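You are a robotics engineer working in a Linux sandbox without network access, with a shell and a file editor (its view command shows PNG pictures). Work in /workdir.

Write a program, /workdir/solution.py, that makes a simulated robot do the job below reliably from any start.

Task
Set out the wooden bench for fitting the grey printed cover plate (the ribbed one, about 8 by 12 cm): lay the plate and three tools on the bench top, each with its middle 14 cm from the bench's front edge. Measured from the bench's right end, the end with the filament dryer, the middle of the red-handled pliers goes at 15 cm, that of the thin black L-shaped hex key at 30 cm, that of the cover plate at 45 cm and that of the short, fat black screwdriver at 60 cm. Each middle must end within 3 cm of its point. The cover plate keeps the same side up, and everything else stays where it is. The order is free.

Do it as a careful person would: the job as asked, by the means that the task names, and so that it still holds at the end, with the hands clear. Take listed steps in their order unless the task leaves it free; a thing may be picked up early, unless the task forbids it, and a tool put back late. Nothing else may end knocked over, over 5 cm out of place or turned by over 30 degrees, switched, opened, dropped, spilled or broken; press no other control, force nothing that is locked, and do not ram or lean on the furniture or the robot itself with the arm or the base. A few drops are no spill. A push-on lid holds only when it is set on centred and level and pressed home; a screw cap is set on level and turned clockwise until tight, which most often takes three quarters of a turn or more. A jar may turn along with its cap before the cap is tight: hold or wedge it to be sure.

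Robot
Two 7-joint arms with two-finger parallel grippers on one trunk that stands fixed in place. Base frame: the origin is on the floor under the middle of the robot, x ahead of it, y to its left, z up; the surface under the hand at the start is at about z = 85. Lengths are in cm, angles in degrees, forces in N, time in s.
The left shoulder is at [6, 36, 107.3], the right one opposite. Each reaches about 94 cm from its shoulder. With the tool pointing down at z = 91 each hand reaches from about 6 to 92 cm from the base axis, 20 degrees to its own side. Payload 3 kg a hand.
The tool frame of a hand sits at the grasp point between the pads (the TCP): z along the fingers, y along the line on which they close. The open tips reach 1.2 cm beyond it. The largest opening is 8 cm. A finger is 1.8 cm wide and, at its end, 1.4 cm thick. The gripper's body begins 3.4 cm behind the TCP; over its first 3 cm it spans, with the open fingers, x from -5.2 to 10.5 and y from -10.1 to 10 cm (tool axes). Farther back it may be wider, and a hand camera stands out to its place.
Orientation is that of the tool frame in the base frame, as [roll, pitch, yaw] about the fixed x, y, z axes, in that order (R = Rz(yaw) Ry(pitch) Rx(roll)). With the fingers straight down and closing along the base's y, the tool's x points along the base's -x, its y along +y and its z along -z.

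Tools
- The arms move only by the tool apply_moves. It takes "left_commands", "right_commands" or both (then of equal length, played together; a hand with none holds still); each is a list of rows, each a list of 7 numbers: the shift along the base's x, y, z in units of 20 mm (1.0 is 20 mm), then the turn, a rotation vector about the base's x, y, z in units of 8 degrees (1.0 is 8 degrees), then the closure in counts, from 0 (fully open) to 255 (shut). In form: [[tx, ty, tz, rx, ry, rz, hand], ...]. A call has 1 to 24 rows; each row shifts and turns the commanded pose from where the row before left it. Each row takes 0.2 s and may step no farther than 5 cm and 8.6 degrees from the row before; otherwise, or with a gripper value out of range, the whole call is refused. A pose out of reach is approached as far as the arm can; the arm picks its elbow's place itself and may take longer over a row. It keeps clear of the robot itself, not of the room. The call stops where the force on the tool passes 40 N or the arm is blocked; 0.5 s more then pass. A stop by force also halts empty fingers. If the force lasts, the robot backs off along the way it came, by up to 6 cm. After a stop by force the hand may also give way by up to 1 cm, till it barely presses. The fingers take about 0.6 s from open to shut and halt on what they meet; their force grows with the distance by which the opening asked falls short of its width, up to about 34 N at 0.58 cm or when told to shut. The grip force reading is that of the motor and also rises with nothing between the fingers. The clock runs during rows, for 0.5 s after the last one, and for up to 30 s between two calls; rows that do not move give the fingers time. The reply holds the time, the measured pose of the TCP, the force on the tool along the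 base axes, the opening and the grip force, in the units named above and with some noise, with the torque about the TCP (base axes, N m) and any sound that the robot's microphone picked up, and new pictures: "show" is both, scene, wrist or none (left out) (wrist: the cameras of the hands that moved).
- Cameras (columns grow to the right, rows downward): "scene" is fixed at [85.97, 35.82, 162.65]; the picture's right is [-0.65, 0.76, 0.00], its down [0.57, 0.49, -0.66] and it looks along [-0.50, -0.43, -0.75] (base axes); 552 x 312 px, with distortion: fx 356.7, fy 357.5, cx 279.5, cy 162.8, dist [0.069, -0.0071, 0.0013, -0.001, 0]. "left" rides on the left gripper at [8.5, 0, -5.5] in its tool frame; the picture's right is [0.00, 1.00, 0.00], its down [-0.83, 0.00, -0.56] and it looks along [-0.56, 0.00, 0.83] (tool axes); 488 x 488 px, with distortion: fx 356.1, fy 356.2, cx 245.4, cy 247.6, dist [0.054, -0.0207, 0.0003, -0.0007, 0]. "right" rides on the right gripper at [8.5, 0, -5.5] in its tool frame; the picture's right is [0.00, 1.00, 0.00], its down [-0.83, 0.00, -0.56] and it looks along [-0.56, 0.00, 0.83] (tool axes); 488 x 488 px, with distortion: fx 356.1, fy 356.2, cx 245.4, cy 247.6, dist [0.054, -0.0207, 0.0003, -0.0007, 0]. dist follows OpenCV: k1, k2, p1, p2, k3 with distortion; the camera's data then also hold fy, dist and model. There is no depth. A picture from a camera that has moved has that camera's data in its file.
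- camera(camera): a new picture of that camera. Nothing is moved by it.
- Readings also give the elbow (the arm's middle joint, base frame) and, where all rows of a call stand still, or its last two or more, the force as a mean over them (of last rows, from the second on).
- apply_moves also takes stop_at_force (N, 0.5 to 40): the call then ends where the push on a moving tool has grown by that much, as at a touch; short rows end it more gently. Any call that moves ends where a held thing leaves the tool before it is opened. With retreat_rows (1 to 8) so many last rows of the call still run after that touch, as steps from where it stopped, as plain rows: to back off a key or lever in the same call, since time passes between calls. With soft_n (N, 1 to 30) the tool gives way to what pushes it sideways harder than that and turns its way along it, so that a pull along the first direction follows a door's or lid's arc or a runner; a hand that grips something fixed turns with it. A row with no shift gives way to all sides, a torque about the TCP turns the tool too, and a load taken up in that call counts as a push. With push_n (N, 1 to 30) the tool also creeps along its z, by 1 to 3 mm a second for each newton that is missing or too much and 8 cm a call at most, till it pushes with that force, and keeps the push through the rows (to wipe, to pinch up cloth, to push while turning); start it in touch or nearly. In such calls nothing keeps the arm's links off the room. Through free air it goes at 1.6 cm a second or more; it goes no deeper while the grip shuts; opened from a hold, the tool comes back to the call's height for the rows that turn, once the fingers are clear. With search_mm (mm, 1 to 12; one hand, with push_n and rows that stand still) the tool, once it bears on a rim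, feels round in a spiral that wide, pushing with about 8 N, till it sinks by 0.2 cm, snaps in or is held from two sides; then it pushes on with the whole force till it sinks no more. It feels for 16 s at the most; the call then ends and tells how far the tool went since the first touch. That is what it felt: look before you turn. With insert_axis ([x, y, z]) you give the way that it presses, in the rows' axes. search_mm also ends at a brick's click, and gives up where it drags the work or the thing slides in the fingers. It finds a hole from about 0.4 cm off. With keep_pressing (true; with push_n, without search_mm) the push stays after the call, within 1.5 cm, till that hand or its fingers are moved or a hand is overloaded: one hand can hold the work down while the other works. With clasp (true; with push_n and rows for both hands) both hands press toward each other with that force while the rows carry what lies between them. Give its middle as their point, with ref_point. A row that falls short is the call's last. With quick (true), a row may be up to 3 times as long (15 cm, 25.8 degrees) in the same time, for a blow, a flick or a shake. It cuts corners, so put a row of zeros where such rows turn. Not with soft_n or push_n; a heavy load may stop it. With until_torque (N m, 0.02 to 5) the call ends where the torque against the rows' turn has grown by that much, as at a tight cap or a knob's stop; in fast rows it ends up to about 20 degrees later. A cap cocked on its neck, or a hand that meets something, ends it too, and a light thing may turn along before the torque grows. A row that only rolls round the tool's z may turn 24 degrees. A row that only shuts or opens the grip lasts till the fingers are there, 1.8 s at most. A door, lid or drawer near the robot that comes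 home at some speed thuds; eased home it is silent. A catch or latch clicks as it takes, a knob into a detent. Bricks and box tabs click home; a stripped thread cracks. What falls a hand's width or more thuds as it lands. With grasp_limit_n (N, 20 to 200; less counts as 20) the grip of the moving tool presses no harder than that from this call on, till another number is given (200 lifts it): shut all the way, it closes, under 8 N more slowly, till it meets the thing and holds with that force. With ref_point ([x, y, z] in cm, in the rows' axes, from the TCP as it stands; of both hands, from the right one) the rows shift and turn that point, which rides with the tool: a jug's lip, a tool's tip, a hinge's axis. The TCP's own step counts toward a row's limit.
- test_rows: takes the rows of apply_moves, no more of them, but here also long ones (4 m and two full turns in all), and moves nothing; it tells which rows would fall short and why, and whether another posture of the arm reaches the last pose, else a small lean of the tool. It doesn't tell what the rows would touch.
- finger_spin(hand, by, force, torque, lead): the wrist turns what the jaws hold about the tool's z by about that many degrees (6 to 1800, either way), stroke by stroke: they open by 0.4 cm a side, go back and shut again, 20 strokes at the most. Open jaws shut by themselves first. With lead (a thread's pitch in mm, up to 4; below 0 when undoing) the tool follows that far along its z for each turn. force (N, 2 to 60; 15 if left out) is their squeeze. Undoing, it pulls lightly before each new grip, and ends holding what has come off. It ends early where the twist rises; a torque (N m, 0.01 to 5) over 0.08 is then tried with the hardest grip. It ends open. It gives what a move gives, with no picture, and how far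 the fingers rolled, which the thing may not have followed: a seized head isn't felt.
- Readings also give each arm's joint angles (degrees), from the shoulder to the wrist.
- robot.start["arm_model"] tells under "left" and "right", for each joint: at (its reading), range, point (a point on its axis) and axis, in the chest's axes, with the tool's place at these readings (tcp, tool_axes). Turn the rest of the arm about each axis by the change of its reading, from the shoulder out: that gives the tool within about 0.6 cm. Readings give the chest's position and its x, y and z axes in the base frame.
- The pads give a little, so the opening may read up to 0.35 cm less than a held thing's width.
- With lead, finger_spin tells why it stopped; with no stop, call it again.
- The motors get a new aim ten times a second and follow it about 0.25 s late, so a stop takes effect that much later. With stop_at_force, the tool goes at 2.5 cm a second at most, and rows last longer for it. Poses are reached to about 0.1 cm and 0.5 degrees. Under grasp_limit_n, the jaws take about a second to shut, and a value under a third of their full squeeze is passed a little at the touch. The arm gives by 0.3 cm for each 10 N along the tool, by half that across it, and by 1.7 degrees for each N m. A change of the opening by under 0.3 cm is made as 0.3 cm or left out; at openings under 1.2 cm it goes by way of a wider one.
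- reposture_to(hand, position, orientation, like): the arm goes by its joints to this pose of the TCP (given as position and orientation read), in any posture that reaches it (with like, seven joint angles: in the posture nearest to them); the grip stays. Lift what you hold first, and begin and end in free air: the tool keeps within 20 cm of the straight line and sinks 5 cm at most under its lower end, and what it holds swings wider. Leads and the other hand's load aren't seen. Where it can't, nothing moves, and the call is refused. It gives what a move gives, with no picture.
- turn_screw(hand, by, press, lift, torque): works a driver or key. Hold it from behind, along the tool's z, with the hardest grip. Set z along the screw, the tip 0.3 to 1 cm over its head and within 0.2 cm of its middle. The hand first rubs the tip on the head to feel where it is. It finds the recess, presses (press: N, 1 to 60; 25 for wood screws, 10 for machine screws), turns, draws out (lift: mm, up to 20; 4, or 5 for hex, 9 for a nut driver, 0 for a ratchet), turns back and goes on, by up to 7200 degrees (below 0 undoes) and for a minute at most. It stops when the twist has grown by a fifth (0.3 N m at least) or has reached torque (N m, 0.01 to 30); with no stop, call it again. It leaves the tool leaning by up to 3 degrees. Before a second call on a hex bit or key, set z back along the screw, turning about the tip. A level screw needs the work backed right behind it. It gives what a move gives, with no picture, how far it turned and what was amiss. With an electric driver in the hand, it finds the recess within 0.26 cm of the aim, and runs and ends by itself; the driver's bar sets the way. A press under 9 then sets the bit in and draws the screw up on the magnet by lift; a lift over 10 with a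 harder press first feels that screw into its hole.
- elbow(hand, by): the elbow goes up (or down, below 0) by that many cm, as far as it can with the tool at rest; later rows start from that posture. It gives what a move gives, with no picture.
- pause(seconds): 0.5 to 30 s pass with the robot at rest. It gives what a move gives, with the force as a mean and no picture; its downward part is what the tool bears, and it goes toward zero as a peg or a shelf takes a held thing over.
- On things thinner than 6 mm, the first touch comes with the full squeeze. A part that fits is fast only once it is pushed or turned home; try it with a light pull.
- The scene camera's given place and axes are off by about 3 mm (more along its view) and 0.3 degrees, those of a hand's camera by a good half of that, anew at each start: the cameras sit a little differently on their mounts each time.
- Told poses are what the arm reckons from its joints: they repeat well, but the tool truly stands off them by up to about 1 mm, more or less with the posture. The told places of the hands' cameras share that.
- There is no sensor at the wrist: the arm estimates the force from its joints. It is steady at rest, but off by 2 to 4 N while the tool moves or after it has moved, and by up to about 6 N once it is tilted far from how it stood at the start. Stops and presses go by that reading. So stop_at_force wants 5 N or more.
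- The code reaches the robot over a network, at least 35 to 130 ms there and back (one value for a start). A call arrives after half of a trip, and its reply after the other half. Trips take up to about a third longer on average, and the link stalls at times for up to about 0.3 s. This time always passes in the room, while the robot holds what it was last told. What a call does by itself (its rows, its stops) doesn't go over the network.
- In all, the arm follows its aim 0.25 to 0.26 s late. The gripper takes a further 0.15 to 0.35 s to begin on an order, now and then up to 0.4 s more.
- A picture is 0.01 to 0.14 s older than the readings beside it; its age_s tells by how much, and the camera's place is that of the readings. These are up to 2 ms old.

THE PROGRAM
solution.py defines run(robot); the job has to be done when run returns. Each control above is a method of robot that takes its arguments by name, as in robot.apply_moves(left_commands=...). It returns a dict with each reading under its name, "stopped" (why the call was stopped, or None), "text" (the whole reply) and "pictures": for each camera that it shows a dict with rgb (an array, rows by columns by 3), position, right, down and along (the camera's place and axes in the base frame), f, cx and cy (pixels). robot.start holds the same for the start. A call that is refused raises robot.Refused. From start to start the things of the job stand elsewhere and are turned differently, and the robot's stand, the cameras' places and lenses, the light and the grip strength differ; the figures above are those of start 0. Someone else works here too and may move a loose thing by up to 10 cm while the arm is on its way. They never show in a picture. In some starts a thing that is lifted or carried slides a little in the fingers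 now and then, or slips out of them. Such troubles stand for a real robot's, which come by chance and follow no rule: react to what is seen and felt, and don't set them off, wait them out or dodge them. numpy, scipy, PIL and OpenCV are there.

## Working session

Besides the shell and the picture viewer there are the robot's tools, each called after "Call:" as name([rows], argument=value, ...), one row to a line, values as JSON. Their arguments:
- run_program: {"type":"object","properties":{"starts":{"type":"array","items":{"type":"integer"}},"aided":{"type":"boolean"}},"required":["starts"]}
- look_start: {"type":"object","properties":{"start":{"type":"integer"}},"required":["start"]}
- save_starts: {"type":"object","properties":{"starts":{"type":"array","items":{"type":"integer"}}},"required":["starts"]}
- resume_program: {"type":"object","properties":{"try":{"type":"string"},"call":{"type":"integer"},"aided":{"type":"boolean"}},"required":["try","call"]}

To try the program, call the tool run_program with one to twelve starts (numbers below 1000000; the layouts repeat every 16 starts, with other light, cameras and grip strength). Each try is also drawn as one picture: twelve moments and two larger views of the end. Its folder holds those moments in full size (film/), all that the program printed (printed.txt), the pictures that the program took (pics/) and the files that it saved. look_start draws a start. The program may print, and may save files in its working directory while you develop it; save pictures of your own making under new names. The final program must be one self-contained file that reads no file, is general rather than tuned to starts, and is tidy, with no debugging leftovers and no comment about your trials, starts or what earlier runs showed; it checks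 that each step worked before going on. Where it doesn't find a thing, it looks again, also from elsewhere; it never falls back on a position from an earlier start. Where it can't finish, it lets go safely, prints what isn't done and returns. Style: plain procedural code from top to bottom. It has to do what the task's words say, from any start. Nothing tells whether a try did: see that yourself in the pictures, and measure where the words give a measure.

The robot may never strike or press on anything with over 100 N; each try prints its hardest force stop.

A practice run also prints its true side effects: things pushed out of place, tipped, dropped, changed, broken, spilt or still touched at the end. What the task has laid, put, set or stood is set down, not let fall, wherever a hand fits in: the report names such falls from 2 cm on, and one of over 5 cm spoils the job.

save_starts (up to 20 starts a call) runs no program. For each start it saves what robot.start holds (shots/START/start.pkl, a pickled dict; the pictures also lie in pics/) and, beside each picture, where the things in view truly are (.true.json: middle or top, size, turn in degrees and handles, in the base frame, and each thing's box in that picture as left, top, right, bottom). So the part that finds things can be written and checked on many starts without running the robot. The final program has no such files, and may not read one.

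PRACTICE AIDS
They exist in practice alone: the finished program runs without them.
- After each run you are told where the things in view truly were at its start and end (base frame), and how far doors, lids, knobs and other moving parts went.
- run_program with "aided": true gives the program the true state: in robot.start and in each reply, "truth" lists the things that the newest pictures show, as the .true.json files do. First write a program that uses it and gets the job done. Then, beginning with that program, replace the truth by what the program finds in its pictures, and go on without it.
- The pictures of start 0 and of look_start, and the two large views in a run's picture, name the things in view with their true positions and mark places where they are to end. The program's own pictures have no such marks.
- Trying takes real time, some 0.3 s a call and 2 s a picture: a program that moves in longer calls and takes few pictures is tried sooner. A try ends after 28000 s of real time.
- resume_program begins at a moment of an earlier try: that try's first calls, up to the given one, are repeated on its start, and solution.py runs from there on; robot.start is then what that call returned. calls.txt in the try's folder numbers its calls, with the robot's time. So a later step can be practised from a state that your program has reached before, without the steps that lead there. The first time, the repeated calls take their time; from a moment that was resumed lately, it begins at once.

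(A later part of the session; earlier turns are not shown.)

```bash
cd /workdir; ls; ls runs/009_start3; cat runs/009_start3/log.txt | head -300
```

```text
dev
feat0.py
geo.py
lib_exp.py
meas.py
meas2.py
mont.py
mp.py
pics
runs
shots
showp.py
solution.py
start0
tab.py
tr.py
viz
calls.txt
film
film.png
log.txt
pics
printed.txt
solution.py
space006.png
space011.png
space016.png
space021.png
space026.png
space031.png
space036.png
space041.png
views.pkl
  [find_bench] {'origin': array([ 50.125, -49.085,  85.   ]), 'yaw': np.float64(-1.7763568394002505e-13)} back 40.5
  [match] #4 h45 hex key [31.46, 8.18, 150.45, 0.0] fit 0.62 shown 1.00
  [match] #4 h45 cover plate [35.02, 39.23, 1.34, 0.0] fit 0.85 shown 0.88
  [survey] t5.8 n2 {'pliers': [34.51, 23.43, 279.16, 0.43], 'hex key': [21.58, 81.57, -0.04, 0.0], 'screwdriver': [24.39, 66.65, 270.01, 0.0], 'cover plate': [35.7, 39.88, -0.58, 0.0]}
  [match] #5 h26 pliers [34.54, 23.52, 279.16, 0.11] fit 0.99 shown 1.00
  [best_grip] right pliers None 
  [best_hook] right spot [0.17, 2.72, 1.8] yaw 81 lean 28 open 8.0 clear 2.50 room 0.7
  [match] #6 h11 pliers [34.58, 23.5, 280.12, 0.16] fit 0.97 shown 0.95
  [match] #7 h7 pliers [34.57, 23.52, 280.62, 0.18] fit 0.87 shown 0.86
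  [shift] t21.2 right by [0.94, -0.1, -2.01] -> [37.33, 23.76, 3.7] gap 8.01 F [-2.0, -1.3, 1.0] 
  [shift] t22.8 right by [-0.05, 0.06, -1.9] -> [37.3, 23.77, 1.82] gap 8.01 F [-1.4, -1.2, 0.8] 
  [best_route] [[-10.08, 0.0]] overlap 0.00
  [shift] t27.4 right by [-10.08, 0.0, 0.0] -> [27.13, 23.78, 1.86] gap 8.01 F [1.0, -1.4, 2.4] 
  [shift] t28.2 right by [0.5, 0.0, 0.0] -> [27.63, 23.83, 1.71] gap 8.01 F [-2.4, -2.1, -0.3] 
  [work_on] ==== right pliers: None
  [match] #9 h45 cover plate [35.0, 39.22, 0.52, 0.0] fit 0.85 shown 0.75
  [survey] t34.5 n2 {'pliers': [24.58, 23.18, 280.15, 0.14], 'hex key': [21.61, 81.62, -0.6, 0.0], 'screwdriver': [24.39, 66.62, 270.13, 0.0], 'cover plate': [35.72, 39.91, 0.35, 0.0]}
  [match] #10 h26 pliers [24.57, 23.23, 280.94, 0.27] fit 0.99 shown 1.00
  [best_grip] right pliers spot [0.6, 0.0, 1.4] yaw -180 lean 0 open 7.2 clear 10.55 room 5.5
  [best_route] [[-10.57, -8.23]] overlap 0.00
  [match] #11 h15 pliers [24.41, 23.6, 279.34, 0.25] fit 0.97 shown 1.00
  [match] #12 h11 pliers [24.41, 23.59, 279.5, 0.2] fit 0.96 shown 1.00
  [shift] t51.7 right by [-0.06, -0.04, -1.99] -> [24.56, 22.96, 3.38] gap 7.21 F [-1.8, -1.2, 2.3] 
  [shift] t53.3 right by [-0.05, 0.04, -1.98] -> [24.51, 22.98, 1.39] gap 7.21 F [-0.5, -0.9, 1.9] 
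  [shift] t54.9 right by [0, 0, 0] -> [24.48, 22.99, 1.4] gap 4.83 F [-1.1, -0.9, 1.8] 
  [best_route] [[-10.41, -8.59]] overlap 0.00
  [shift] t55.9 right by [0.0, 0.0, 1.5] -> [24.51, 22.98, 2.95] gap 4.85 F [-0.1, -0.8, 0.2] 
  [shift] t56.7 right by [-10.41, -8.59, 0.0] -> [24.1, 22.62, 2.97] gap 0.0 F [-0.3, -0.5, 0.3] stopped in row 1 (right hand): the held thing left the tool; the commanded pose is now the
  [work_on] ==== right pliers: it slipped or was held up on the way
  [match] #14 h45 hex key [31.62, 8.12, 151.12, 0.0] fit 0.61 shown 1.00
  [match] #14 h45 cover plate [35.05, 39.22, 0.21, 0.0] fit 0.86 shown 0.88
  [survey] t65.6 n2 {'pliers': [24.54, 23.17, 279.04, 0.02], 'hex key': [21.53, 81.62, 0.07, 0.0], 'screwdriver': [24.39, 66.63, 269.83, 0.0], 'cover plate': [35.8, 39.86, 0.27, 0.0]}
  [match] #15 h26 pliers [24.51, 23.27, 279.57, 0.23] fit 0.99 shown 1.00
  [best_grip] right pliers spot [0.6, 0.0, 1.4] yaw -180 lean 0 open 7.2 clear 10.50 room 5.5
  [best_route] [[-10.51, -8.27]] overlap 0.00
  [match] #16 h15 pliers [24.34, 23.64, 277.97, 0.19] fit 0.97 shown 1.00
  [match] #17 h11 pliers [24.33, 23.63, 278.29, 0.23] fit 0.95 shown 1.00
  [shift] t83.3 right by [-0.05, -0.05, -1.99] -> [24.33, 23.09, 3.4] gap 7.17 F [0.4, -1.3, 3.0] 
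  [shift] t85.1 right by [0.08, -0.05, -2.0] -> [24.42, 23.01, 1.39] gap 7.17 F [-1.7, -1.3, 1.9] 
  [shift] t86.8 right by [0, 0, 0] -> [24.42, 23.01, 1.39] gap 4.83 F [-1.8, -1.1, 1.5] 
  [best_route] [[-10.33, -8.63]] overlap 0.00
  [shift] t87.8 right by [0.0, 0.0, 1.5] -> [24.36, 23.0, 2.93] gap 4.83 F [-1.6, -1.5, -3.3] 
  [shift] t89.7 right by [-10.33, -8.63, 0.0] -> [14.02, 14.4, 2.92] gap 4.83 F [-0.2, -0.8, -0.6] 
  [work_on] ==== right pliers: None
  [shift] t91.4 right by [0.0, 0.0, -1.58] -> [14.06, 14.42, 1.42] gap 4.83 F [-1.0, -2.1, -0.3] stopped in row 4 (right hand): the force on the tool changed by as much as was asked; the 
  [shift] t92.6 right by [0, 0, 0] -> [14.07, 14.41, 1.44] gap 6.43 F [-1.0, -1.8, 1.7] 
  [match] #19 h45 hex key [31.52, 8.33, 150.77, 0.0] fit 0.62 shown 1.00
  [match] #19 h45 cover plate [35.21, 39.22, 0.75, 0.0] fit 0.82 shown 0.75
  [survey] t101.2 n2 {'pliers': [14.11, 14.66, 278.29, 0.01], 'hex key': [21.48, 81.61, 0.04, 0.0], 'screwdriver': [24.42, 66.7, 270.08, 0.0], 'cover plate': [35.77, 39.96, -0.22, 0.0]}
  [match] #20 h26 hex key [21.51, 81.75, -0.33, 0.0] fit 0.96 shown 1.00
  [best_grip] left hex key spot [1.0, -1.55, 1.08] yaw 0 lean 0 open 3.0 clear 4.55 room 12.8
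  [best_route] [[-7.51, 0.0], [-7.51, -45.75]] overlap 0.00
  [match] #21 h15 hex key [21.71, 81.81, -0.03, 0.0] fit 0.97 shown 1.00
  [match] #22 h11 hex key [21.71, 81.82, -0.13, 0.0] fit 0.97 shown 0.75
  [shift] t118.0 left by [0.02, 0.03, -1.98] -> [22.75, 80.32, 3.06] gap 2.99 F [-0.2, 1.8, 1.2] 
  [shift] t119.6 left by [-0.04, -0.05, -1.98] -> [22.7, 80.25, 1.2] gap 2.99 F [-1.4, 0.8, 4.1] 
  [shift] t120.8 left by [0, 0, 0] -> [22.71, 80.27, 1.2] gap 0.46 F [-0.5, 1.3, 4.2] 
  [best_route] [[-7.71, 0.0], [-7.71, -45.81]] overlap 0.00
  [shift] t121.8 left by [0.0, 0.0, 1.5] -> [22.69, 80.27, 2.54] gap 0.46 F [-0.7, 1.2, 0.4] 
  [shift] t123.1 left by [-7.71, 0.0, 0.0] -> [14.88, 80.26, 2.6] gap 0.46 F [0.1, 1.3, 0.5] 
  [shift] t128.3 left by [0.0, -45.81, 0.0] -> [14.95, 34.48, 2.59] gap 0.46 F [-1.0, 1.6, 0.6] 
  [work_on] ==== left hex key: None
  [shift] t129.7 left by [0.0, 0.0, -1.44] -> [14.96, 34.48, 1.21] gap 0.46 F [-0.4, 1.3, 1.8] 
  [shift] t130.8 left by [0, 0, 0] -> [14.95, 34.44, 1.21] gap 2.06 F [-0.3, -0.3, 3.4] 
  [move] FAILED right [16.42, 24.0, 38.11] at [12.47, 20.55, 38.85] t: 136.1
left_position: [65.07, -14.6, 100.94]
left_orientation: [-180.0, 0.1, 179.9]
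left_contact_force: [-0.5, 2.3, 1.1]
left_ft_torque: [-0.28, -0.14, -0.07]
left_finger_gap: 7.96
left_finger_force
  [match] #24 h45 hex key [14.51, 36.01, -0.1, 0.0] fit 0.81 shown 1.00
  [match] #24 h45 hex key [38.47, 69.72, 90.06, 0.0] fit 0.70 shown 1.00
  [match] #24 h45 screwdriver [9.0, 47.04, 28.47, 0.0] fit 0.72 shown 0.79
  [match] #24 h45 cover plate [35.11, 39.28, 0.48, 0.0] fit 0.84 shown 0.88
  [survey] t139.0 n2 {'pliers': [14.09, 14.58, 278.34, -0.38], 'hex key': [14.51, 36.01, -0.1, 0.0], 'screwdriver': [24.38, 66.72, 269.97, 0.0], 'cover plate': [35.11, 39.28, 0.48, 0.0]}
  [match] #25 h26 hex key [14.44, 36.08, -0.23, 0.0] fit 0.98 shown 1.00
  [best_grip] right hex key spot [1.0, -1.55, 1.08] yaw -0 lean 0 open 3.0 clear 8.25 room 19.9
  [best_route] [[-0.44, -6.08]] overlap 0.00
  [match] #26 h15 hex key [14.39, 36.12, -0.25, 0.0] fit 0.97 shown 1.00
  [match] #27 h11 hex key [14.39, 36.16, -0.44, 0.0] fit 0.96 shown 0.75
  [shift] t154.0 right by [-0.05, 0.04, -2.06] -> [15.36, 34.58, 3.08] gap 2.96 F [-0.5, -0.6, 0.4] 
  [shift] t155.8 right by [0.01, -0.01, -2.0] -> [15.38, 34.6, 1.23] gap 2.96 F [-2.0, -0.9, 3.8] 
  [shift] t157.0 right by [0, 0, 0] -> [15.41, 34.66, 1.22] gap 0.46 F [-1.5, 0.4, 3.5] 
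  [best_route] [[-0.39, -6.12]] overlap 0.00
  [shift] t157.9 right by [0.0, 0.0, 1.5] -> [15.36, 34.57, 2.57] gap 0.46 F [-0.9, -1.1, -1.7] 
  [shift] t159.3 right by [-0.39, -6.12, 0.0] -> [14.95, 28.82, 2.59] gap 0.0 F [-0.7, -0.6, -0.2] stopped in row 4 (right hand): the held thing left the tool; the commanded pose is now the
  [work_on] ==== right hex key: it slipped or was held up on the way
  [match] #29 h45 hex key [38.49, 70.0, 87.78, 0.0] fit 0.66 shown 1.00
  [match] #29 h45 cover plate [35.06, 39.3, 0.76, 0.0] fit 0.86 shown 0.88
  [survey] t166.0 n2 {'pliers': [14.06, 14.58, 278.3, 0.1], 'hex key': [14.17, 33.52, 1.14, 0.0], 'screwdriver': [24.39, 66.67, 269.73, 0.0], 'cover plate': [35.77, 39.9, -0.1, 0.0]}
  [match] #30 h26 hex key [14.19, 33.6, 1.23, 0.0] fit 0.98 shown 1.00
  [best_grip] right hex key spot [1.0, -1.55, 1.08] yaw 0 lean 0 open 3.0 clear 5.75 room 20.0
  [best_route] [[-0.19, -3.6]] overlap 0.00
  [match] #31 h15 hex key [14.2, 33.66, 1.62, 0.0] fit 0.96 shown 1.00
  [match] #32 h10 hex key [14.23, 33.65, 1.21, 0.0] fit 0.96 shown 0.75
  [shift] t180.3 right by [0.0, -0.09, -1.95] -> [15.23, 32.1, 3.13] gap 3.04 F [-0.8, -0.8, 2.1] 
  [shift] t182.1 right by [0.01, 0.03, -2.05] -> [15.28, 32.16, 1.25] gap 3.04 F [-2.2, -0.6, 4.8] 
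  [shift] t183.2 right by [0, 0, 0] -> [15.3, 32.16, 1.25] gap 0.46 F [-1.3, -0.9, 6.5] 
  [best_route] [[-0.2, -3.66]] overlap 0.00
  [shift] t184.2 right by [0.0, 0.0, 1.5] -> [15.24, 32.14, 2.55] gap 0.46 F [-0.8, -0.7, -2.0] 
  [shift] t185.2 right by [-0.2, -3.66, 0.0] -> [15.04, 28.58, 2.58] gap 0.46 F [-1.5, -1.0, -0.4] 
  [work_on] ==== right hex key: None
  [shift] t186.6 right by [0.0, 0.0, -1.38] -> [15.07, 28.52, 1.24] gap 0.46 F [-1.0, -1.3, 3.2] 
  [shift] t187.7 right by [0, 0, 0] -> [15.07, 28.52, 1.24] gap 2.06 F [-1.1, -1.3, 2.3] 
  [match] #34 h45 hex key [38.47, 69.62, 90.55, 0.0] fit 0.70 shown 1.00
  [match] #34 h45 cover plate [35.12, 39.15, 0.88, 0.0] fit 0.82 shown 0.50
  [survey] t195.4 n2 {'pliers': [14.06, 14.61, 278.12, 0.18], 'hex key': [13.94, 29.88, 1.8, 0.0], 'screwdriver': [24.4, 66.67, 269.9, 0.0], 'cover plate': [35.84, 39.88, 0.06, 0.0]}
  [match] #35 h26 screwdriver [24.42, 66.74, 270.5, 0.0] fit 0.98 shown 1.00
  [best_grip] left screwdriver spot [-2.5, 0.0, 1.7] yaw -360 lean 0 open 5.2 clear 1.00 room 6.0
  [best_route] [[-10.42, -6.74]] overlap 0.00
  [match] #36 h15 screwdriver [24.64, 67.1, 269.12, 0.0] fit 0.88 shown 1.00
  [match] #37 h11 screwdriver [24.63, 66.99, 268.6, 0.0] fit 0.82 shown 1.00
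  [shift] t211.3 left by [-0.03, -0.14, -2.05] -> [24.68, 69.55, 3.71] gap 5.25 F [-0.1, 2.1, 1.6] 
  [shift] t213.1 left by [0.01, -0.05, -2.01] -> [24.71, 69.41, 1.71] gap 5.25 F [-0.2, 1.8, 1.7] 
  [shift] t214.7 left by [0, 0, 0] -> [24.72, 69.43, 1.7] gap 3.43 F [0.0, 1.7, 1.4] 
  [best_route] [[-10.63, -6.99]] overlap 0.00
  [shift] t215.7 left by [0.0, 0.0, 1.5] -> [24.67, 69.46, 3.17] gap 3.43 F [0.1, 1.7, -0.1] 
  [shift] t217.8 left by [-10.63, -6.99, 0.0] -> [14.02, 62.42, 3.18] gap 3.42 F [0.2, 0.9, -0.3] 
  [work_on] ==== left screwdriver: None
  [shift] t219.2 left by [0.0, 0.0, -1.52] -> [14.06, 62.47, 1.69] gap 3.42 F [1.6, 1.7, -0.5] 
  [shift] t220.2 left by [0, 0, 0] -> [14.05, 62.45, 1.7] gap 5.02 F [1.5, 1.6, 0.3] 
  [match] #39 h45 hex key [38.45, 69.6, 90.94, 0.0] fit 0.71 shown 1.00
  [match] #39 h45 cover plate [35.05, 39.16, 0.14, 0.0] fit 0.84 shown 0.88
  [survey] t228.5 n2 {'pliers': [14.07, 14.58, 278.0, 0.14], 'hex key': [13.93, 29.89, 1.98, 0.0], 'screwdriver': [13.7, 59.64, 269.93, 0.0], 'cover plate': [35.74, 39.88, 0.31, 0.0]}
  [match] #40 h26 cover plate [35.74, 39.95, 0.12, 0.0] fit 1.00 shown 1.00
  [best_press] right spot [0.0, 0.0, 3.41] yaw -0 lean 15 open 3.8
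  [best_route] [[-21.74, 0.0], [-21.74, 5.05]] overlap 0.00
  [match] #41 h15 cover plate [35.8, 40.06, -0.1, 0.0] fit 0.96 shown 1.00
  [match] #42 h10 cover plate [35.78, 40.04, 0.08, 0.0] fit 0.94 shown 0.75
  [shift] t246.3 right by [0.07, -0.01, -2.79] -> [35.83, 40.08, 3.44] gap 3.84 F [0.1, -0.3, 1.3] stopped in row 7 (right hand): the force on the tool changed by as much as was asked; the 
  [shift] t247.1 right by [0.0, 0.0, -0.25] -> [35.86, 40.09, 3.42] gap 3.84 F [-0.8, -0.3, 5.4] 
  [shift] t256.4 right by [-21.74, 0.0, 0.0] -> [14.1, 40.09, 3.41] gap 3.84 F [2.3, -0.9, 5.4] 
  [shift] t259.0 right by [-0.06, 4.94, 0.0] -> [14.01, 44.95, 3.41] gap 3.88 F [-1.3, -5.6, 5.8] 
  [work_on] ==== right cover plate: None
  [match] #44 h45 cover plate [13.13, 44.43, -0.31, 0.0] fit 0.93 shown 0.75
  [survey] t266.4 n2 {'pliers': [14.05, 14.57, 278.01, 0.11], 'hex key': [13.93, 29.85, 1.93, 0.0], 'screwdriver': [13.69, 59.64, 270.32, 0.0], 'cover plate': [13.77, 44.84, 0.18, 0.0]}
real 239s
```

```bash
cd /workdir/dev; cat build.sh; cat a_head.py d_move.py
```

```text
#!/bin/bash
cd /workdir/dev
cat a_head.py b_shapes.py c_see.py d_move.py e_plan.py f_work.py g_run.py > /workdir/solution.py
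for f in "$@"; do cat $f >> /workdir/solution.py; done
python -m pyflakes /workdir/solution.py 2>/dev/null; python -c "import ast;ast.parse(open('/workdir/solution.py').read())"; wc -l /workdir/solution.py
"""Lay the cover plate and three tools in a row on the bench.

The program finds the bench's corner with a hand camera and then repeats one round until
everything lies in place: survey the bench, pick a thing that is off its point, look at it
closely and move it. Tools are carried; the plate is too wide for the jaws and is slid.

Lengths are in cm, angles in degrees. Places are in the bench frame: u from the front edge,
v from the right end, h above the top. A thing's pose is [u, v, yaw, spread], where spread
is the angle by which the pliers stand open.
"""
import cv2
import numpy as np
from scipy.optimize import minimize
from scipy.spatial.transform import Rotation

BENCH_HEIGHT = 85.0
GOALS = {"pliers": (14.0, 15.0), "hex key": (14.0, 30.0),      # in the order of work
         "screwdriver": (14.0, 60.0), "cover plate": (14.0, 45.0)}
AIM = 1.2               # a thing farther than this from its point is moved again
ALLOWED = 3.0           # the distance that the task allows
MAX_ATTEMPTS = 10       # for each thing

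CELL = 0.25             # size of a cell in maps of the bench top
MAP_U = np.arange(-2.0, 54.0, CELL)
MAP_V = np.arange(-2.0, 116.0, CELL)
GOOD_MATCH = 0.72       # least match between a shape and a picture that counts as found

SHOULDERS = {"left": np.array([6.0, 36.0, 107.3]), "right": np.array([6.0, -36.0, 107.3])}
WRIST_REACH = 80.4      # from shoulder to wrist, arm stretched
WRIST = np.array([0.0, 0.0, -21.0])         # these three in tool axes
CAMERA = np.array([8.5, 0.0, -5.5])
HAND_CORNERS = np.array([(x, side * y, z) for side in (1, -1) for x, y, z in (
    (2.3, 10.1, -3.4), (-2.3, 10.1, -3.4), (-5.2, 1.8, -4.4), (11.0, 2.5, -4.6))])
FULLY_OPEN = 8.0
TOUCH_FORCE = 7.0
BUMP_FORCE = 14.0
CLEAR_HEIGHT = 16.0     # the hand moves freely above this

# Where a hand's camera surveys the bench from, and where a hand waits while the other works.
STATIONS = [("right", (9, 24, 45)), ("left", (9, 68, 45))]
SPARE_STATIONS = [("left", (9, 88, 45)), ("right", (7, 42, 42)),
                  ("right", (12, 20, 36)), ("left", (12, 60, 36))]
WAITING = {"right": (6, 15, 40), "left": (6, 82, 40)}


# ---------------------------------------------------------------- moving the hands

def pointing(yaw=0.0, lean=0.0):
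    """Tool axes with the fingers down; lean tips them away from the camera's side."""
    return Rotation.from_euler("ZY", [yaw, 180 - lean], degrees=True)


def tip_height(lean):
    """Height of the TCP above a level surface that the finger tips touch."""
    return np.interp(lean, [0, 12, 20], [1.18, 1.35, 1.5])


def to_bench(job, point):
    return turned(np.array(point) - job["bench"]["origin"], -job["bench"]["yaw"])


def tcp(job, hand):
    return to_bench(job, job["reading"][hand + "_position"])


def gap(job, hand):
    return job["reading"][hand + "_finger_gap"]


def reaches(job, hand, place, axes, margin=1.0):
    wrist = place + axes.apply(WRIST)
    return np.linalg.norm(wrist - to_bench(job, SHOULDERS[hand])) < WRIST_REACH - margin


def shift(job, hand, by, turn=(0, 0, 0), step=4.0, **options):
    """Shift and turn the hand along a straight line; False if it was stopped."""
    by, turn = turned([by, turn], job["bench"]["yaw"])
    count = int(np.ceil(max(1, np.linalg.norm(by) / step, np.linalg.norm(turn) / 8)))
    closure = round(255 * (1 - job["opening"][hand] / FULLY_OPEN))
    row = (by / count / 2).tolist() + (turn / count / 8).tolist() + [closure]
    for done in range(0, count, 24):
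        rows = {hand + "_commands": [row] * min(24, count - done)}
        job["reading"] = job["robot"].apply_moves(**rows, **options)
        if job["reading"]["stopped"]:
            return False
    return True


def move(job, hand, place, axes, **options):
    """Take the hand to a pose; False if it didn't get there."""
    now = Rotation.from_euler("xyz", job["reading"][hand + "_orientation"], degrees=True)
    now = Rotation.from_euler("z", -job["bench"]["yaw"], degrees=True) * now
    turn = (axes * now.inv()).as_rotvec(degrees=True)
    return (shift(job, hand, place - tcp(job, hand), turn, **options)
            and np.linalg.norm(place - tcp(job, hand)) < 1.0)


def set_opening(job, hand, opening):
    job["opening"][hand] = float(np.clip(opening, 0, FULLY_OPEN))
    shift(job, hand, (0, 0, 0))


def feel_way(job, hand, place, slack=0.3):
    """Creep to a place; False if the hand is held up twice at one spot, short by over slack."""
    left = np.inf
    for _ in range(5):
        arrived = shift(job, hand, place - tcp(job, hand), step=0.4, stop_at_force=TOUCH_FORCE)
        before, left = left, np.linalg.norm(place - tcp(job, hand))
        if arrived or left < slack:
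            return True
        if left > before - 0.3:
            break
    return False


def holding(job, hand):
    return job["opening"][hand] == 0 and gap(job, hand) > 0.15


def let_go(job, hand):
    """Set down whatever the hand holds, lift the hand clear and open it."""
    if holding(job, hand):
        feel_way(job, hand, np.append(tcp(job, hand)[:2], job["grip_height"] - 0.05))
        set_opening(job, hand, gap(job, hand) + 1.6)
    if tcp(job, hand)[2] < CLEAR_HEIGHT:
        shift(job, hand, (0, 0, CLEAR_HEIGHT - tcp(job, hand)[2]), step=2.5)
    if job["opening"][hand] < FULLY_OPEN:
        set_opening(job, hand, FULLY_OPEN)


def look(job, hand):
    picture = job["robot"].camera(camera=hand)["pictures"][hand]
    return make_view(picture, gap(job, hand), job["bench"])


def look_from(job, hand, eye, lean):
    """A view with the hand's camera at that place, or nearer the robot if it is out of reach."""
    axes = pointing(0, lean)
    place = eye - axes.apply(CAMERA)
    for _ in range(20):
        if not reaches(job, hand, place, axes):
            place[0] -= 1
    move(job, hand, place, axes)
    return look(job, hand)
```

```bash
cd /workdir/dev; cat e_plan.py f_work.py
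```

```text
# ---------------------------------------------------------------- planning

def cells_under(shapes):
    """The map cells under convex shapes, each given by its corner points."""
    covered = np.zeros((len(MAP_U), len(MAP_V)), np.uint8)
    for points in shapes:
        fill(covered, (points[:, 1::-1] - [MAP_V[0], MAP_U[0]]) / CELL, 1)
    return np.argwhere(covered)


def clearances(space, cells, by=(0, 0)):
    """The distance to other things at each of these cells, once shifted."""
    at = np.clip(cells + np.int32(np.round(np.divide(by, CELL))), 0, np.array(space.shape) - 1)
    return space[at[:, 0], at[:, 1]]


def hold(spot, yaw, lean, opening):
    """A way to set the hand on a thing: TCP and yaw in the thing's own frame."""
    return {"spot": np.array(spot, float), "yaw": yaw, "lean": lean, "opening": opening}


def hand_pose(way, pose):
    return on_bench(way["spot"], pose), pointing(pose[2] + way["yaw"], way["lean"])


def finger_shapes(way, pose):
    place, axes = hand_pose(way, pose)
    inner = way["opening"] / 2
    return [place + axes.apply([(x, side * y, 1.0) for x in (-0.9, 0.9) for y in (inner, inner + 1.5)])
            for side in (1, -1)]


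def finger_clearance(space, way, pose):
    return clearances(space, cells_under(finger_shapes(way, pose))).min()


def back_room(job, way, pose):
    """How far the hand's body stays in front of the equipment along the back of the bench."""
    place, axes = hand_pose(way, pose)
    return job["back"] - (place + axes.apply(HAND_CORNERS))[:, 0].max()


def best_grip(job, hand, name, pose, space):
    """The grip on a tool that leaves the fingers most room, or None."""
    if name == "hex key":
        grips = [((x, -1.55, tip_height(0) - 0.1), 0.5, opening)
                 for opening in (3.0, 2.0) for x in (1.0, 0.0, 2.0, -1.0, 3.0, -2.5)]
    elif name == "screwdriver":
        grips = [((x, 0, 1.7), 3.4, opening) for opening in (5.2, 4.6) for x in (-2.5, -2.0, -3.1)]
        grips.append(((1.8, 0, 1.4), 0.55, 2.2))
    else:
        opening = 7.2 + 8.2 * np.sin(np.radians(max(pose[3], 0)) / 2)
        grips = [((0.6, 0, 1.4), 4.8, min(opening, FULLY_OPEN))] if opening < 9 else []
    easy_yaw = 25 if hand == "right" else -25
    yaw = (pose[2] - easy_yaw + 90) % 180 - 90 + easy_yaw - pose[2]
    best, best_way = -np.inf, None
    for rank, (spot, width, opening) in enumerate(grips):
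        way = dict(hold(spot, yaw, 0, opening), width=width)
        score = (min(finger_clearance(space, way, pose), 0.7) - 0.03 * rank
                 - job["failed grips"].count((name, spot[0])))
        if (score > best and back_room(job, way, pose) > 0
                and reaches(job, hand, *hand_pose(way, pose), margin=0.3)):
            best, best_way = score, way
    return best_way


def best_hook(job, hand, pose, space):
    """A way to draw the pliers forward: fingers behind them, else between their handles."""
    side = 1 if np.sin(np.radians(pose[2])) < 0 else -1
    head = np.array([4.7, side * 1.25, 0])
    handle = on_pliers_half(np.array([-4.6, 2.7, 0]), side, max(pose[3], 0))
    behind = turned(head - handle, side * 90) / np.linalg.norm(head - handle)
    yaw = np.degrees(np.arctan2(behind[1], behind[0]))
    for lean in (20, 28):
        spot = (head + handle) / 2 + 0.75 * behind + [0, 0, tip_height(lean) + 0.3]
        way = hold(spot, yaw, lean, FULLY_OPEN)
        if (back_room(job, way, pose) > (1.0 if lean == 20 else -1.0)
                and finger_clearance(space, way, pose) > 0
                and reaches(job, hand, *hand_pose(way, pose))):
            return way
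    way = hold((-4.0, 0, tip_height(20) + 0.3), side * 90, 20, 0.3)
    return way if reaches(job, hand, *hand_pose(way, pose)) else None


def best_press(job, hand, pose):
    """A way to set the finger tips on the plate, as upright and as central as there is room for."""
    toward_front = -1 if np.cos(np.radians(pose[2])) > 0 else 1
    for lean, forward in ((15, 0), (22, 0), (22, 1.5), (28, 2.0), (28, 3.5)):
        way = hold((toward_front * forward, 0, 2.0 + tip_height(lean)), -pose[2], lean, 3.8)
        if back_room(job, way, pose) > 0 and reaches(job, hand, *hand_pose(way, pose)):
            return way
    return None


def best_route(space, cells, routes):
    """Of routes (corner points, as shifts from here) the clearest, and the area that it runs into."""
    at_start = (clearances(space, cells) == 0).sum()
    ranked = []
    for index, route in enumerate(routes):
        cost, overlap = 0.0, 0.0
        for start, end in zip([np.zeros(2)] + route, route):
            length = np.linalg.norm(end - start)
            stops = np.linspace(start, end, int(np.ceil(length / 0.75)) + 1)[1:]
            for stop in stops:
                room = clearances(space, cells, stop)
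                area = max((room == 0).sum() - at_start, 0) * CELL ** 2
                cost += length / len(stops) * (0.05 + max(1.5 - room.min(), 0) ** 2 + 2 * area)
                overlap = max(overlap, area)
        ranked.append((cost + 0.1 * len(route), index, overlap))
    _, index, overlap = min(ranked)
    return routes[index], overlap


def route_to_goal(job, hand, name, pose, way, space):
    """The route to a thing's point, or to the nearest free place in the row within reach."""
    place, axes = hand_pose(way, pose)
    shapes = [points for _, points in parts(name, pose)]
    cells = cells_under(shapes + finger_shapes(way, pose))
    to_goal = GOALS[name] - pose[:2]
    for short in np.arange(0, max(abs(to_goal[1]) - 3, 1), 2):
        end = to_goal - [0, np.copysign(short, to_goal[1])]
        if (reaches(job, hand, place + [*end, 0], axes, margin=2.0)
                and (clearances(space, cells, end) == 0).sum() * CELL ** 2 < 1):
            break
    else:
        return None, 0.0
    routes = [[end]]
    for lane in [end[0], *np.arange(7, 27, 2) - pose[0]]:
        for aside in (0.0, -1.5, 1.5):
            corners = np.array([(0, 0), (0, aside), (lane, aside), (lane, end[1]), end])
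            route = [b for a, b in zip(corners, corners[1:]) if np.any(a != b)]
            if all(reaches(job, hand, place + [*corner, 0], axes, margin=0.3) for corner in route):
                routes.append(route)
    return best_route(space, cells, routes)


# ---------------------------------------------------------------- moving one thing

def approach(job, hand, name, pose, way):
    """Bring the hand down over a thing, looking on the way. Returns the thing's pose, or
    None if it no longer lies where it was seen or the hand is held up."""
    job["opening"][hand] = way["opening"]

    def over(rise):
        place, axes = hand_pose(way, pose)
        along = axes.apply([0, 0, 1.0])
        return place + [*(-along[:2] * (rise - 2)), rise], axes

    if not move(job, hand, *over(12)):
        return None
    for rise in (8, 4):
        if not move(job, hand, *over(rise), step=2.0):
            return None
        view = look(job, hand)
        seen = fitted_pose(view, name, pose)
        fit, shown = match(view, name, seen)
        if fit < 0.5 or np.linalg.norm(seen[:2] - pose[:2]) > 0.8 or abs(seen[2] - pose[2]) > 7:
            print(f"The {name} is no longer where it was seen.")
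            return None
        if shown > 0.9:
            pose = seen
    return pose if feel_way(job, hand, over(2)[0]) else None


def follow(job, hand, route, **options):
    """Shift the hand along a route; False if it is stopped or its grip changes."""
    width = gap(job, hand)
    for start, end in zip([np.zeros(2)] + route, route):
        if not shift(job, hand, [*(end - start), 0], **options):
            return False
        if abs(gap(job, hand) - width) > min(0.6 * width + 0.05, 0.8):
            return False
    return True


def carry_tool(job, hand, name, pose, way, space):
    """Grip a tool and carry it over its point, low enough that a slip does no harm."""
    if route_to_goal(job, hand, name, pose, way, space)[0] is None:
        return f"no free place for the {name}"
    pose = approach(job, hand, name, pose, way)
    if pose is None:
        return "the approach was broken off"
    if not feel_way(job, hand, hand_pose(way, pose)[0]):
        job["failed grips"].append((name, way["spot"][0]))
        return "a finger met something"
    job["grip_height"] = tcp(job, hand)[2]
    set_opening(job, hand, 0)
    if not holding(job, hand) or abs(gap(job, hand) - way["width"]) > 1.0:
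        job["failed grips"].append((name, way["spot"][0]))
        return "the grip missed"
    route, overlap = route_to_goal(job, hand, name, pose, way, space)
    if route is None:
        return f"no free place for the {name}"
    lifted = shift(job, hand, (0, 0, 1.5 if overlap < 0.5 else 4.0), step=1.0)
    if not (lifted and holding(job, hand) and follow(job, hand, route, step=2.0)):
        return "it slipped or was held up on the way"
    return None


def draw_pliers_forward(job, hand, pose, space):
    """Draw the pliers away from the back with the finger tips, to where they can be gripped."""
    way = best_hook(job, hand, pose, space)
    if way is None:
        return "there is no room for the fingers"
    pose = approach(job, hand, "pliers", pose, way)
    if pose is None:
        return "the approach was broken off"
    if not feel_way(job, hand, hand_pose(way, pose)[0]):
        return "a finger met something"
    pull = np.clip(pose[0] - (job["back"] - 16), 4, 12)
    cells = cells_under([points for _, points in parts("pliers", pose)])
    routes = [[np.array([-pull, pull * aside])] for aside in (0, -0.12, 0.12, -0.25, 0.25)]
    drawn = follow(job, hand, best_route(space, cells, routes)[0], step=1.0, stop_at_force=BUMP_FORCE)
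    shift(job, hand, (0.5, 0, 0))
    return None if drawn else "they were held up on the way"


def slide_plate(job, hand, pose, space):
    """Press the finger tips lightly on the plate and slide it to its point."""
    way = best_press(job, hand, pose)
    if way is None:
        return "it is out of reach"
    route, overlap = route_to_goal(job, hand, "cover plate", pose, way, space)
    if route is None or overlap > 3:
        return "there is no free way for it"
    planned, pose = pose, approach(job, hand, "cover plate", pose, way)
    if pose is None:
        return "the approach was broken off"
    top = hand_pose(way, pose)[0]
    feel_way(job, hand, top - [0, 0, 0.8], slack=1.1)
    if not job["reading"]["stopped"] or abs(tcp(job, hand)[2] - top[2]) > 0.5:
        return "the fingers didn't land on it"
    shift(job, hand, (0, 0, -0.25))
    route[-1] = route[-1] + planned[:2] - pose[:2]
    slid = follow(job, hand, route, step=1.0, stop_at_force=BUMP_FORCE)
    return None if slid else "it was held up on the way"


def work_on(job, hand, name, pose, views):
    """One attempt at a thing. Returns None, or what went wrong."""
    other = "left" if hand == "right" else "right"
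    if not move(job, other, np.array(WAITING[other], float), pointing()):
        return "the other hand couldn't make room"
    view = look_from(job, hand, np.array([pose[0] - 15, pose[1], 26]), 0)
    pose = locate([view], name, job["back"], near=pose)
    if pose is None:
        return "it didn't show in the close look"
    space = clearance_map(views + [view], name, pose)
    if name == "cover plate":
        return slide_plate(job, hand, pose, space)
    way = best_grip(job, hand, name, pose, space)
    if name == "pliers" and (way is None or back_room(job, way, pose) < 3):
        return draw_pliers_forward(job, hand, pose, space)
    if way is None:
        return "there is no room to grip it"
    return carry_tool(job, hand, name, pose, way, space)
```

```bash
cd /workdir/dev; cat g_run.py z_debug.py b_shapes.py
```

```text
# ---------------------------------------------------------------- the job

def adopt_corner(job, view):
    """Move the bench frame to the corner that a view shows; False if it shows none."""
    found = bench_corner(view)
    if found is not None:
        bench = job["bench"]
        job["bench"] = {"origin": bench["origin"] + turned(found[0], bench["yaw"]),
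                        "yaw": bench["yaw"] + found[1]}
    return found is not None


def find_bench(job):
    """Find the bench's front right corner and the line of the equipment along its back."""
    start = tcp(job, "right")
    for du, dv in ((-8, -5), (-8, -13), (-18, -5), (2, -5), (-8, 5)):
        eye = np.array([start[0] + du, start[1] + dv, 45])
        if adopt_corner(job, look_from(job, "right", eye, -20)):
            break
    else:
        return False
    for eye in ((9, 20, 45), (8, 16, 42), (6, 22, 47)):
        if adopt_corner(job, look_from(job, "right", np.array(eye, float), -15)):
            job["back"] = back_line(look(job, "right"))
            if job["back"] is not None:
                return True
    return False


def survey(job):
    """Views of the bench and the poses of the things; None for one that wasn't found."""
    views = [look_from(job, hand, np.array(eye, float), -10) for hand, eye in STATIONS]
    poses = {name: locate(views, name, job["back"]) for name in GOALS}
    for hand, eye in SPARE_STATIONS:
        missing = [name for name in GOALS if poses[name] is None]
        if missing:
            views.append(look_from(job, hand, np.array(eye, float), -10))
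            poses.update({name: locate(views[-1:], name, job["back"]) for name in missing})
    return views, poses


def nearer_hand(job, name, pose):
    """The hand that reaches a thing and has the shorter stretch to it and to its point."""
    def stretch(hand):
        shoulder = to_bench(job, SHOULDERS[hand])[:2]
        to_thing, to_goal = (np.linalg.norm(at - shoulder) for at in (pose[:2], GOALS[name]))
        return max(to_goal, to_thing) + 5 * max(to_thing - (WRIST_REACH - 3), 0)
    return min(SHOULDERS, key=stretch)


def lay_out(job):
    """Survey and move things until all lie in place or nothing more can be done."""
    attempts = dict.fromkeys(GOALS, 0)
    while True:
        views, poses = survey(job)
        job["off"] = {name: np.linalg.norm(pose[:2] - GOALS[name])
                      for name, pose in poses.items() if pose is not None}
        to_do = [name for name, off in job["off"].items()
                 if off > AIM and attempts[name] < MAX_ATTEMPTS]
        if not to_do:
            return
        name = min(to_do, key=lambda name: attempts[name] // 5)
        attempts[name] += 1
        hand = nearer_hand(job, name, poses[name])
        trouble = work_on(job, hand, name, poses[name], views)
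        let_go(job, hand)
        if trouble:
            print(f"Attempt {attempts[name]} at the {name}: {trouble}.")


def run(robot):
    job = {"robot": robot, "reading": robot.start, "off": {}, "failed grips": [],
           "opening": dict.fromkeys(SHOULDERS, FULLY_OPEN),
           "bench": {"origin": np.array([0.0, 0.0, BENCH_HEIGHT]), "yaw": 0.0}}
    try:
        if find_bench(job):
            lay_out(job)
        else:
            print("The bench's corner or its dryer wasn't found.")
    except robot.Refused as refusal:
        print(f"A move was refused: {refusal}")
        for hand in SHOULDERS:
            let_go(job, hand)
    for name in GOALS:
        if name not in job["off"]:
            print(f"Not done: the {name} wasn't found.")
        else:
            verdict = "Done" if job["off"][name] < ALLOWED else "Not done"
            print(f"{verdict}: the {name} was last seen {job['off'][name]:.1f} cm from its point.")


# ---- development tracing (not part of the final program)
import pickle, time, traceback
LOG=[]; VIEWS=[]
def _t(job): return job['reading']['t']
def _wrap(fn, post):
    f=globals()[fn]
    def g(*a,**k):
        r=f(*a,**k); s=post(r,*a,**k)
        if s: LOG.append(f'  [{fn}] {s}')
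        return r
    globals()[fn]=g
R2=lambda x: None if x is None else np.round(x,2).tolist()
_wrap('shift',lambda r,job,hand,by,*a,**k: (not r or tcp(job,hand)[2]<4.5) and f"t{_t(job)} {hand} by {R2(by)} -> {R2(tcp(job,hand))} gap {gap(job,hand)} F {job['reading'][hand+'_contact_force']} {(job['reading']['stopped'] or '')[:90]}")
_wrap('move',lambda r,job,hand,place,axes,**k: (not r) and f"FAILED {hand} {R2(place)} at {R2(tcp(job,hand))} {job['reading']['text'][:200]}")
_wrap('survey',lambda r,job: f"t{_t(job)} n{len(r[0])} "+str({k:R2(v) for k,v in r[1].items()}))
_wrap('find_bench',lambda r,job: f"{job['bench']} back {job.get('back')}")
_wrap('match',lambda r,view,name,pose: (view['eye'][2]<30 or .6<r[0]-.4*(1-r[1])<.85) and f"#{len(VIEWS)-1} h{view['eye'][2]:.0f} {name} {R2(pose)} fit {r[0]:.2f} shown {r[1]:.2f}")
_w=lambda r: r and f"spot {R2(r['spot'])} yaw {r['yaw']:.0f} lean {r['lean']} open {r['opening']:.1f}"
_wrap('best_grip',lambda r,job,hand,name,pose,space: f"{hand} {name} {_w(r)} "+(f"clear {finger_clearance(space,r,pose):.2f} room {back_room(job,r,pose):.1f}" if r else ''))
_wrap('best_hook',lambda r,job,hand,pose,space: f"{hand} {_w(r)} "+(f"clear {finger_clearance(space,r,pose):.2f} room {back_room(job,r,pose):.1f}" if r else ''))
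_wrap('best_press',lambda r,job,hand,pose: f"{hand} {_w(r)}")
_wrap('best_route',lambda r,*a: f"{[R2(x) for x in r[0]]} overlap {r[1]:.2f}")
_wrap('work_on',lambda r,job,hand,name,*a: f"==== {hand} {name}: {r}")
_mv=make_view
def make_view(picture,gap,bench):
    VIEWS.append((picture,gap,dict(bench))); return _mv(picture,gap,bench)
_cm=clearance_map
def clearance_map(views,name,pose):
    s=_cm(views,name,pose); cv2.imwrite(f'space{len(VIEWS):03d}.png',np.uint8(np.clip(s*60,0,255))); return s
_run=run
def run(robot):
    t0=time.time()
    try: _run(robot)
    except Exception: print(traceback.format_exc())
    LOG.append(f'real {time.time()-t0:.0f}s')
    open('log.txt','w').write('\n'.join(LOG)+'\n')
    pickle.dump([({k:v for k,v in p.items() if k!='rgb'},g,b) for p,g,b in VIEWS],open('views.pkl','wb'))

# ---------------------------------------------------------------- shapes of the things

def turned(points, angle):
    """Points (x, y, ...) turned about the vertical."""
    c, s = np.cos(np.radians(angle)), np.sin(np.radians(angle))
    points = np.array(points, float)
    points[..., :2] = points[..., :2] @ [[c, s], [-s, c]]
    return points


def prism(outline, low, high):
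    return np.array([(x, y, h) for x, y in outline for h in (low, high)])


def box(x0, x1, y0, y1, height):
    return prism([(x0, y0), (x1, y0), (x1, y1), (x0, y1)], 0.0, height)


def rod(rings, height, slope=0.0):
    """A round part that lies about along x, from rings (x, y, radius)."""
    angles = np.linspace(0, 2 * np.pi, 12, endpoint=False)
    return np.array([(x, y + r * np.cos(a), height + slope * x + r * np.sin(a))
                     for x, y, r in rings for a in angles])


PIVOT = np.array([4.8, 0.0, 0.0])
PLIERS_HALF = [
    ("grey", prism([(8.7, 0), (8.7, -0.45), (6.5, -1.15), (4.2, -1.0), (3.7, 0)], 0.4, 1.2)),
    ("grey", rod([(4.0, 0.55, 0.5), (1.5, 1.5, 0.5)], 0.8)),
    ("red", rod([(1.4, 1.55, 0.6), (0.7, 1.68, 0.75), (-1.5, 1.9, 0.66)], 0.8)),
    ("red", rod([(-1.5, 1.9, 0.66), (-5.0, 2.08, 0.64)], 0.8)),
    ("red", rod([(-5.0, 2.08, 0.64), (-8.6, 2.0, 0.5)], 0.8))]
SHAPES = {
    "cover plate": [("grey", box(-6, 6, -4, 4, 2.0))],
    "hex key": [("dark", box(-4.75, 4.7, -1.8, -1.35, 0.35)),
                ("dark", box(4.25, 4.7, -1.8, 1.8, 0.35))],
    "screwdriver": [("grey", rod([(0.5, 0, 0.27), (4.5, 0, 0.25)], 1.25, -0.15)),
                    ("black", rod([(-4.4, 0, 0.7), (-3.7, 0, 1.5), (-2.8, 0, 1.7),
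                                   (-1.3, 0, 1.5), (0.45, 0, 1.25)], 1.25, -0.15))]}


def on_bench(points, pose):
    """Points of a thing's own frame in the bench frame."""
    points = turned(points, pose[2])
    points[..., :2] += pose[:2]
    return points


def on_pliers_half(points, side, spread):
    """Points of one half of the pliers, swung about the pivot; side is 1 or -1."""
    return (turned(points - PIVOT, -spread / 2) + PIVOT) * [1, side, 1]


def parts(name, pose):
    """The convex parts of a thing as (colour, corner points in the bench frame)."""
    if name == "pliers":
        shape = [(colour, on_pliers_half(points, side, pose[3]))
                 for colour, points in PLIERS_HALF for side in (1, -1)]
    else:
        shape = SHAPES[name]
    return [(colour, on_bench(points, pose)) for colour, points in shape]
```

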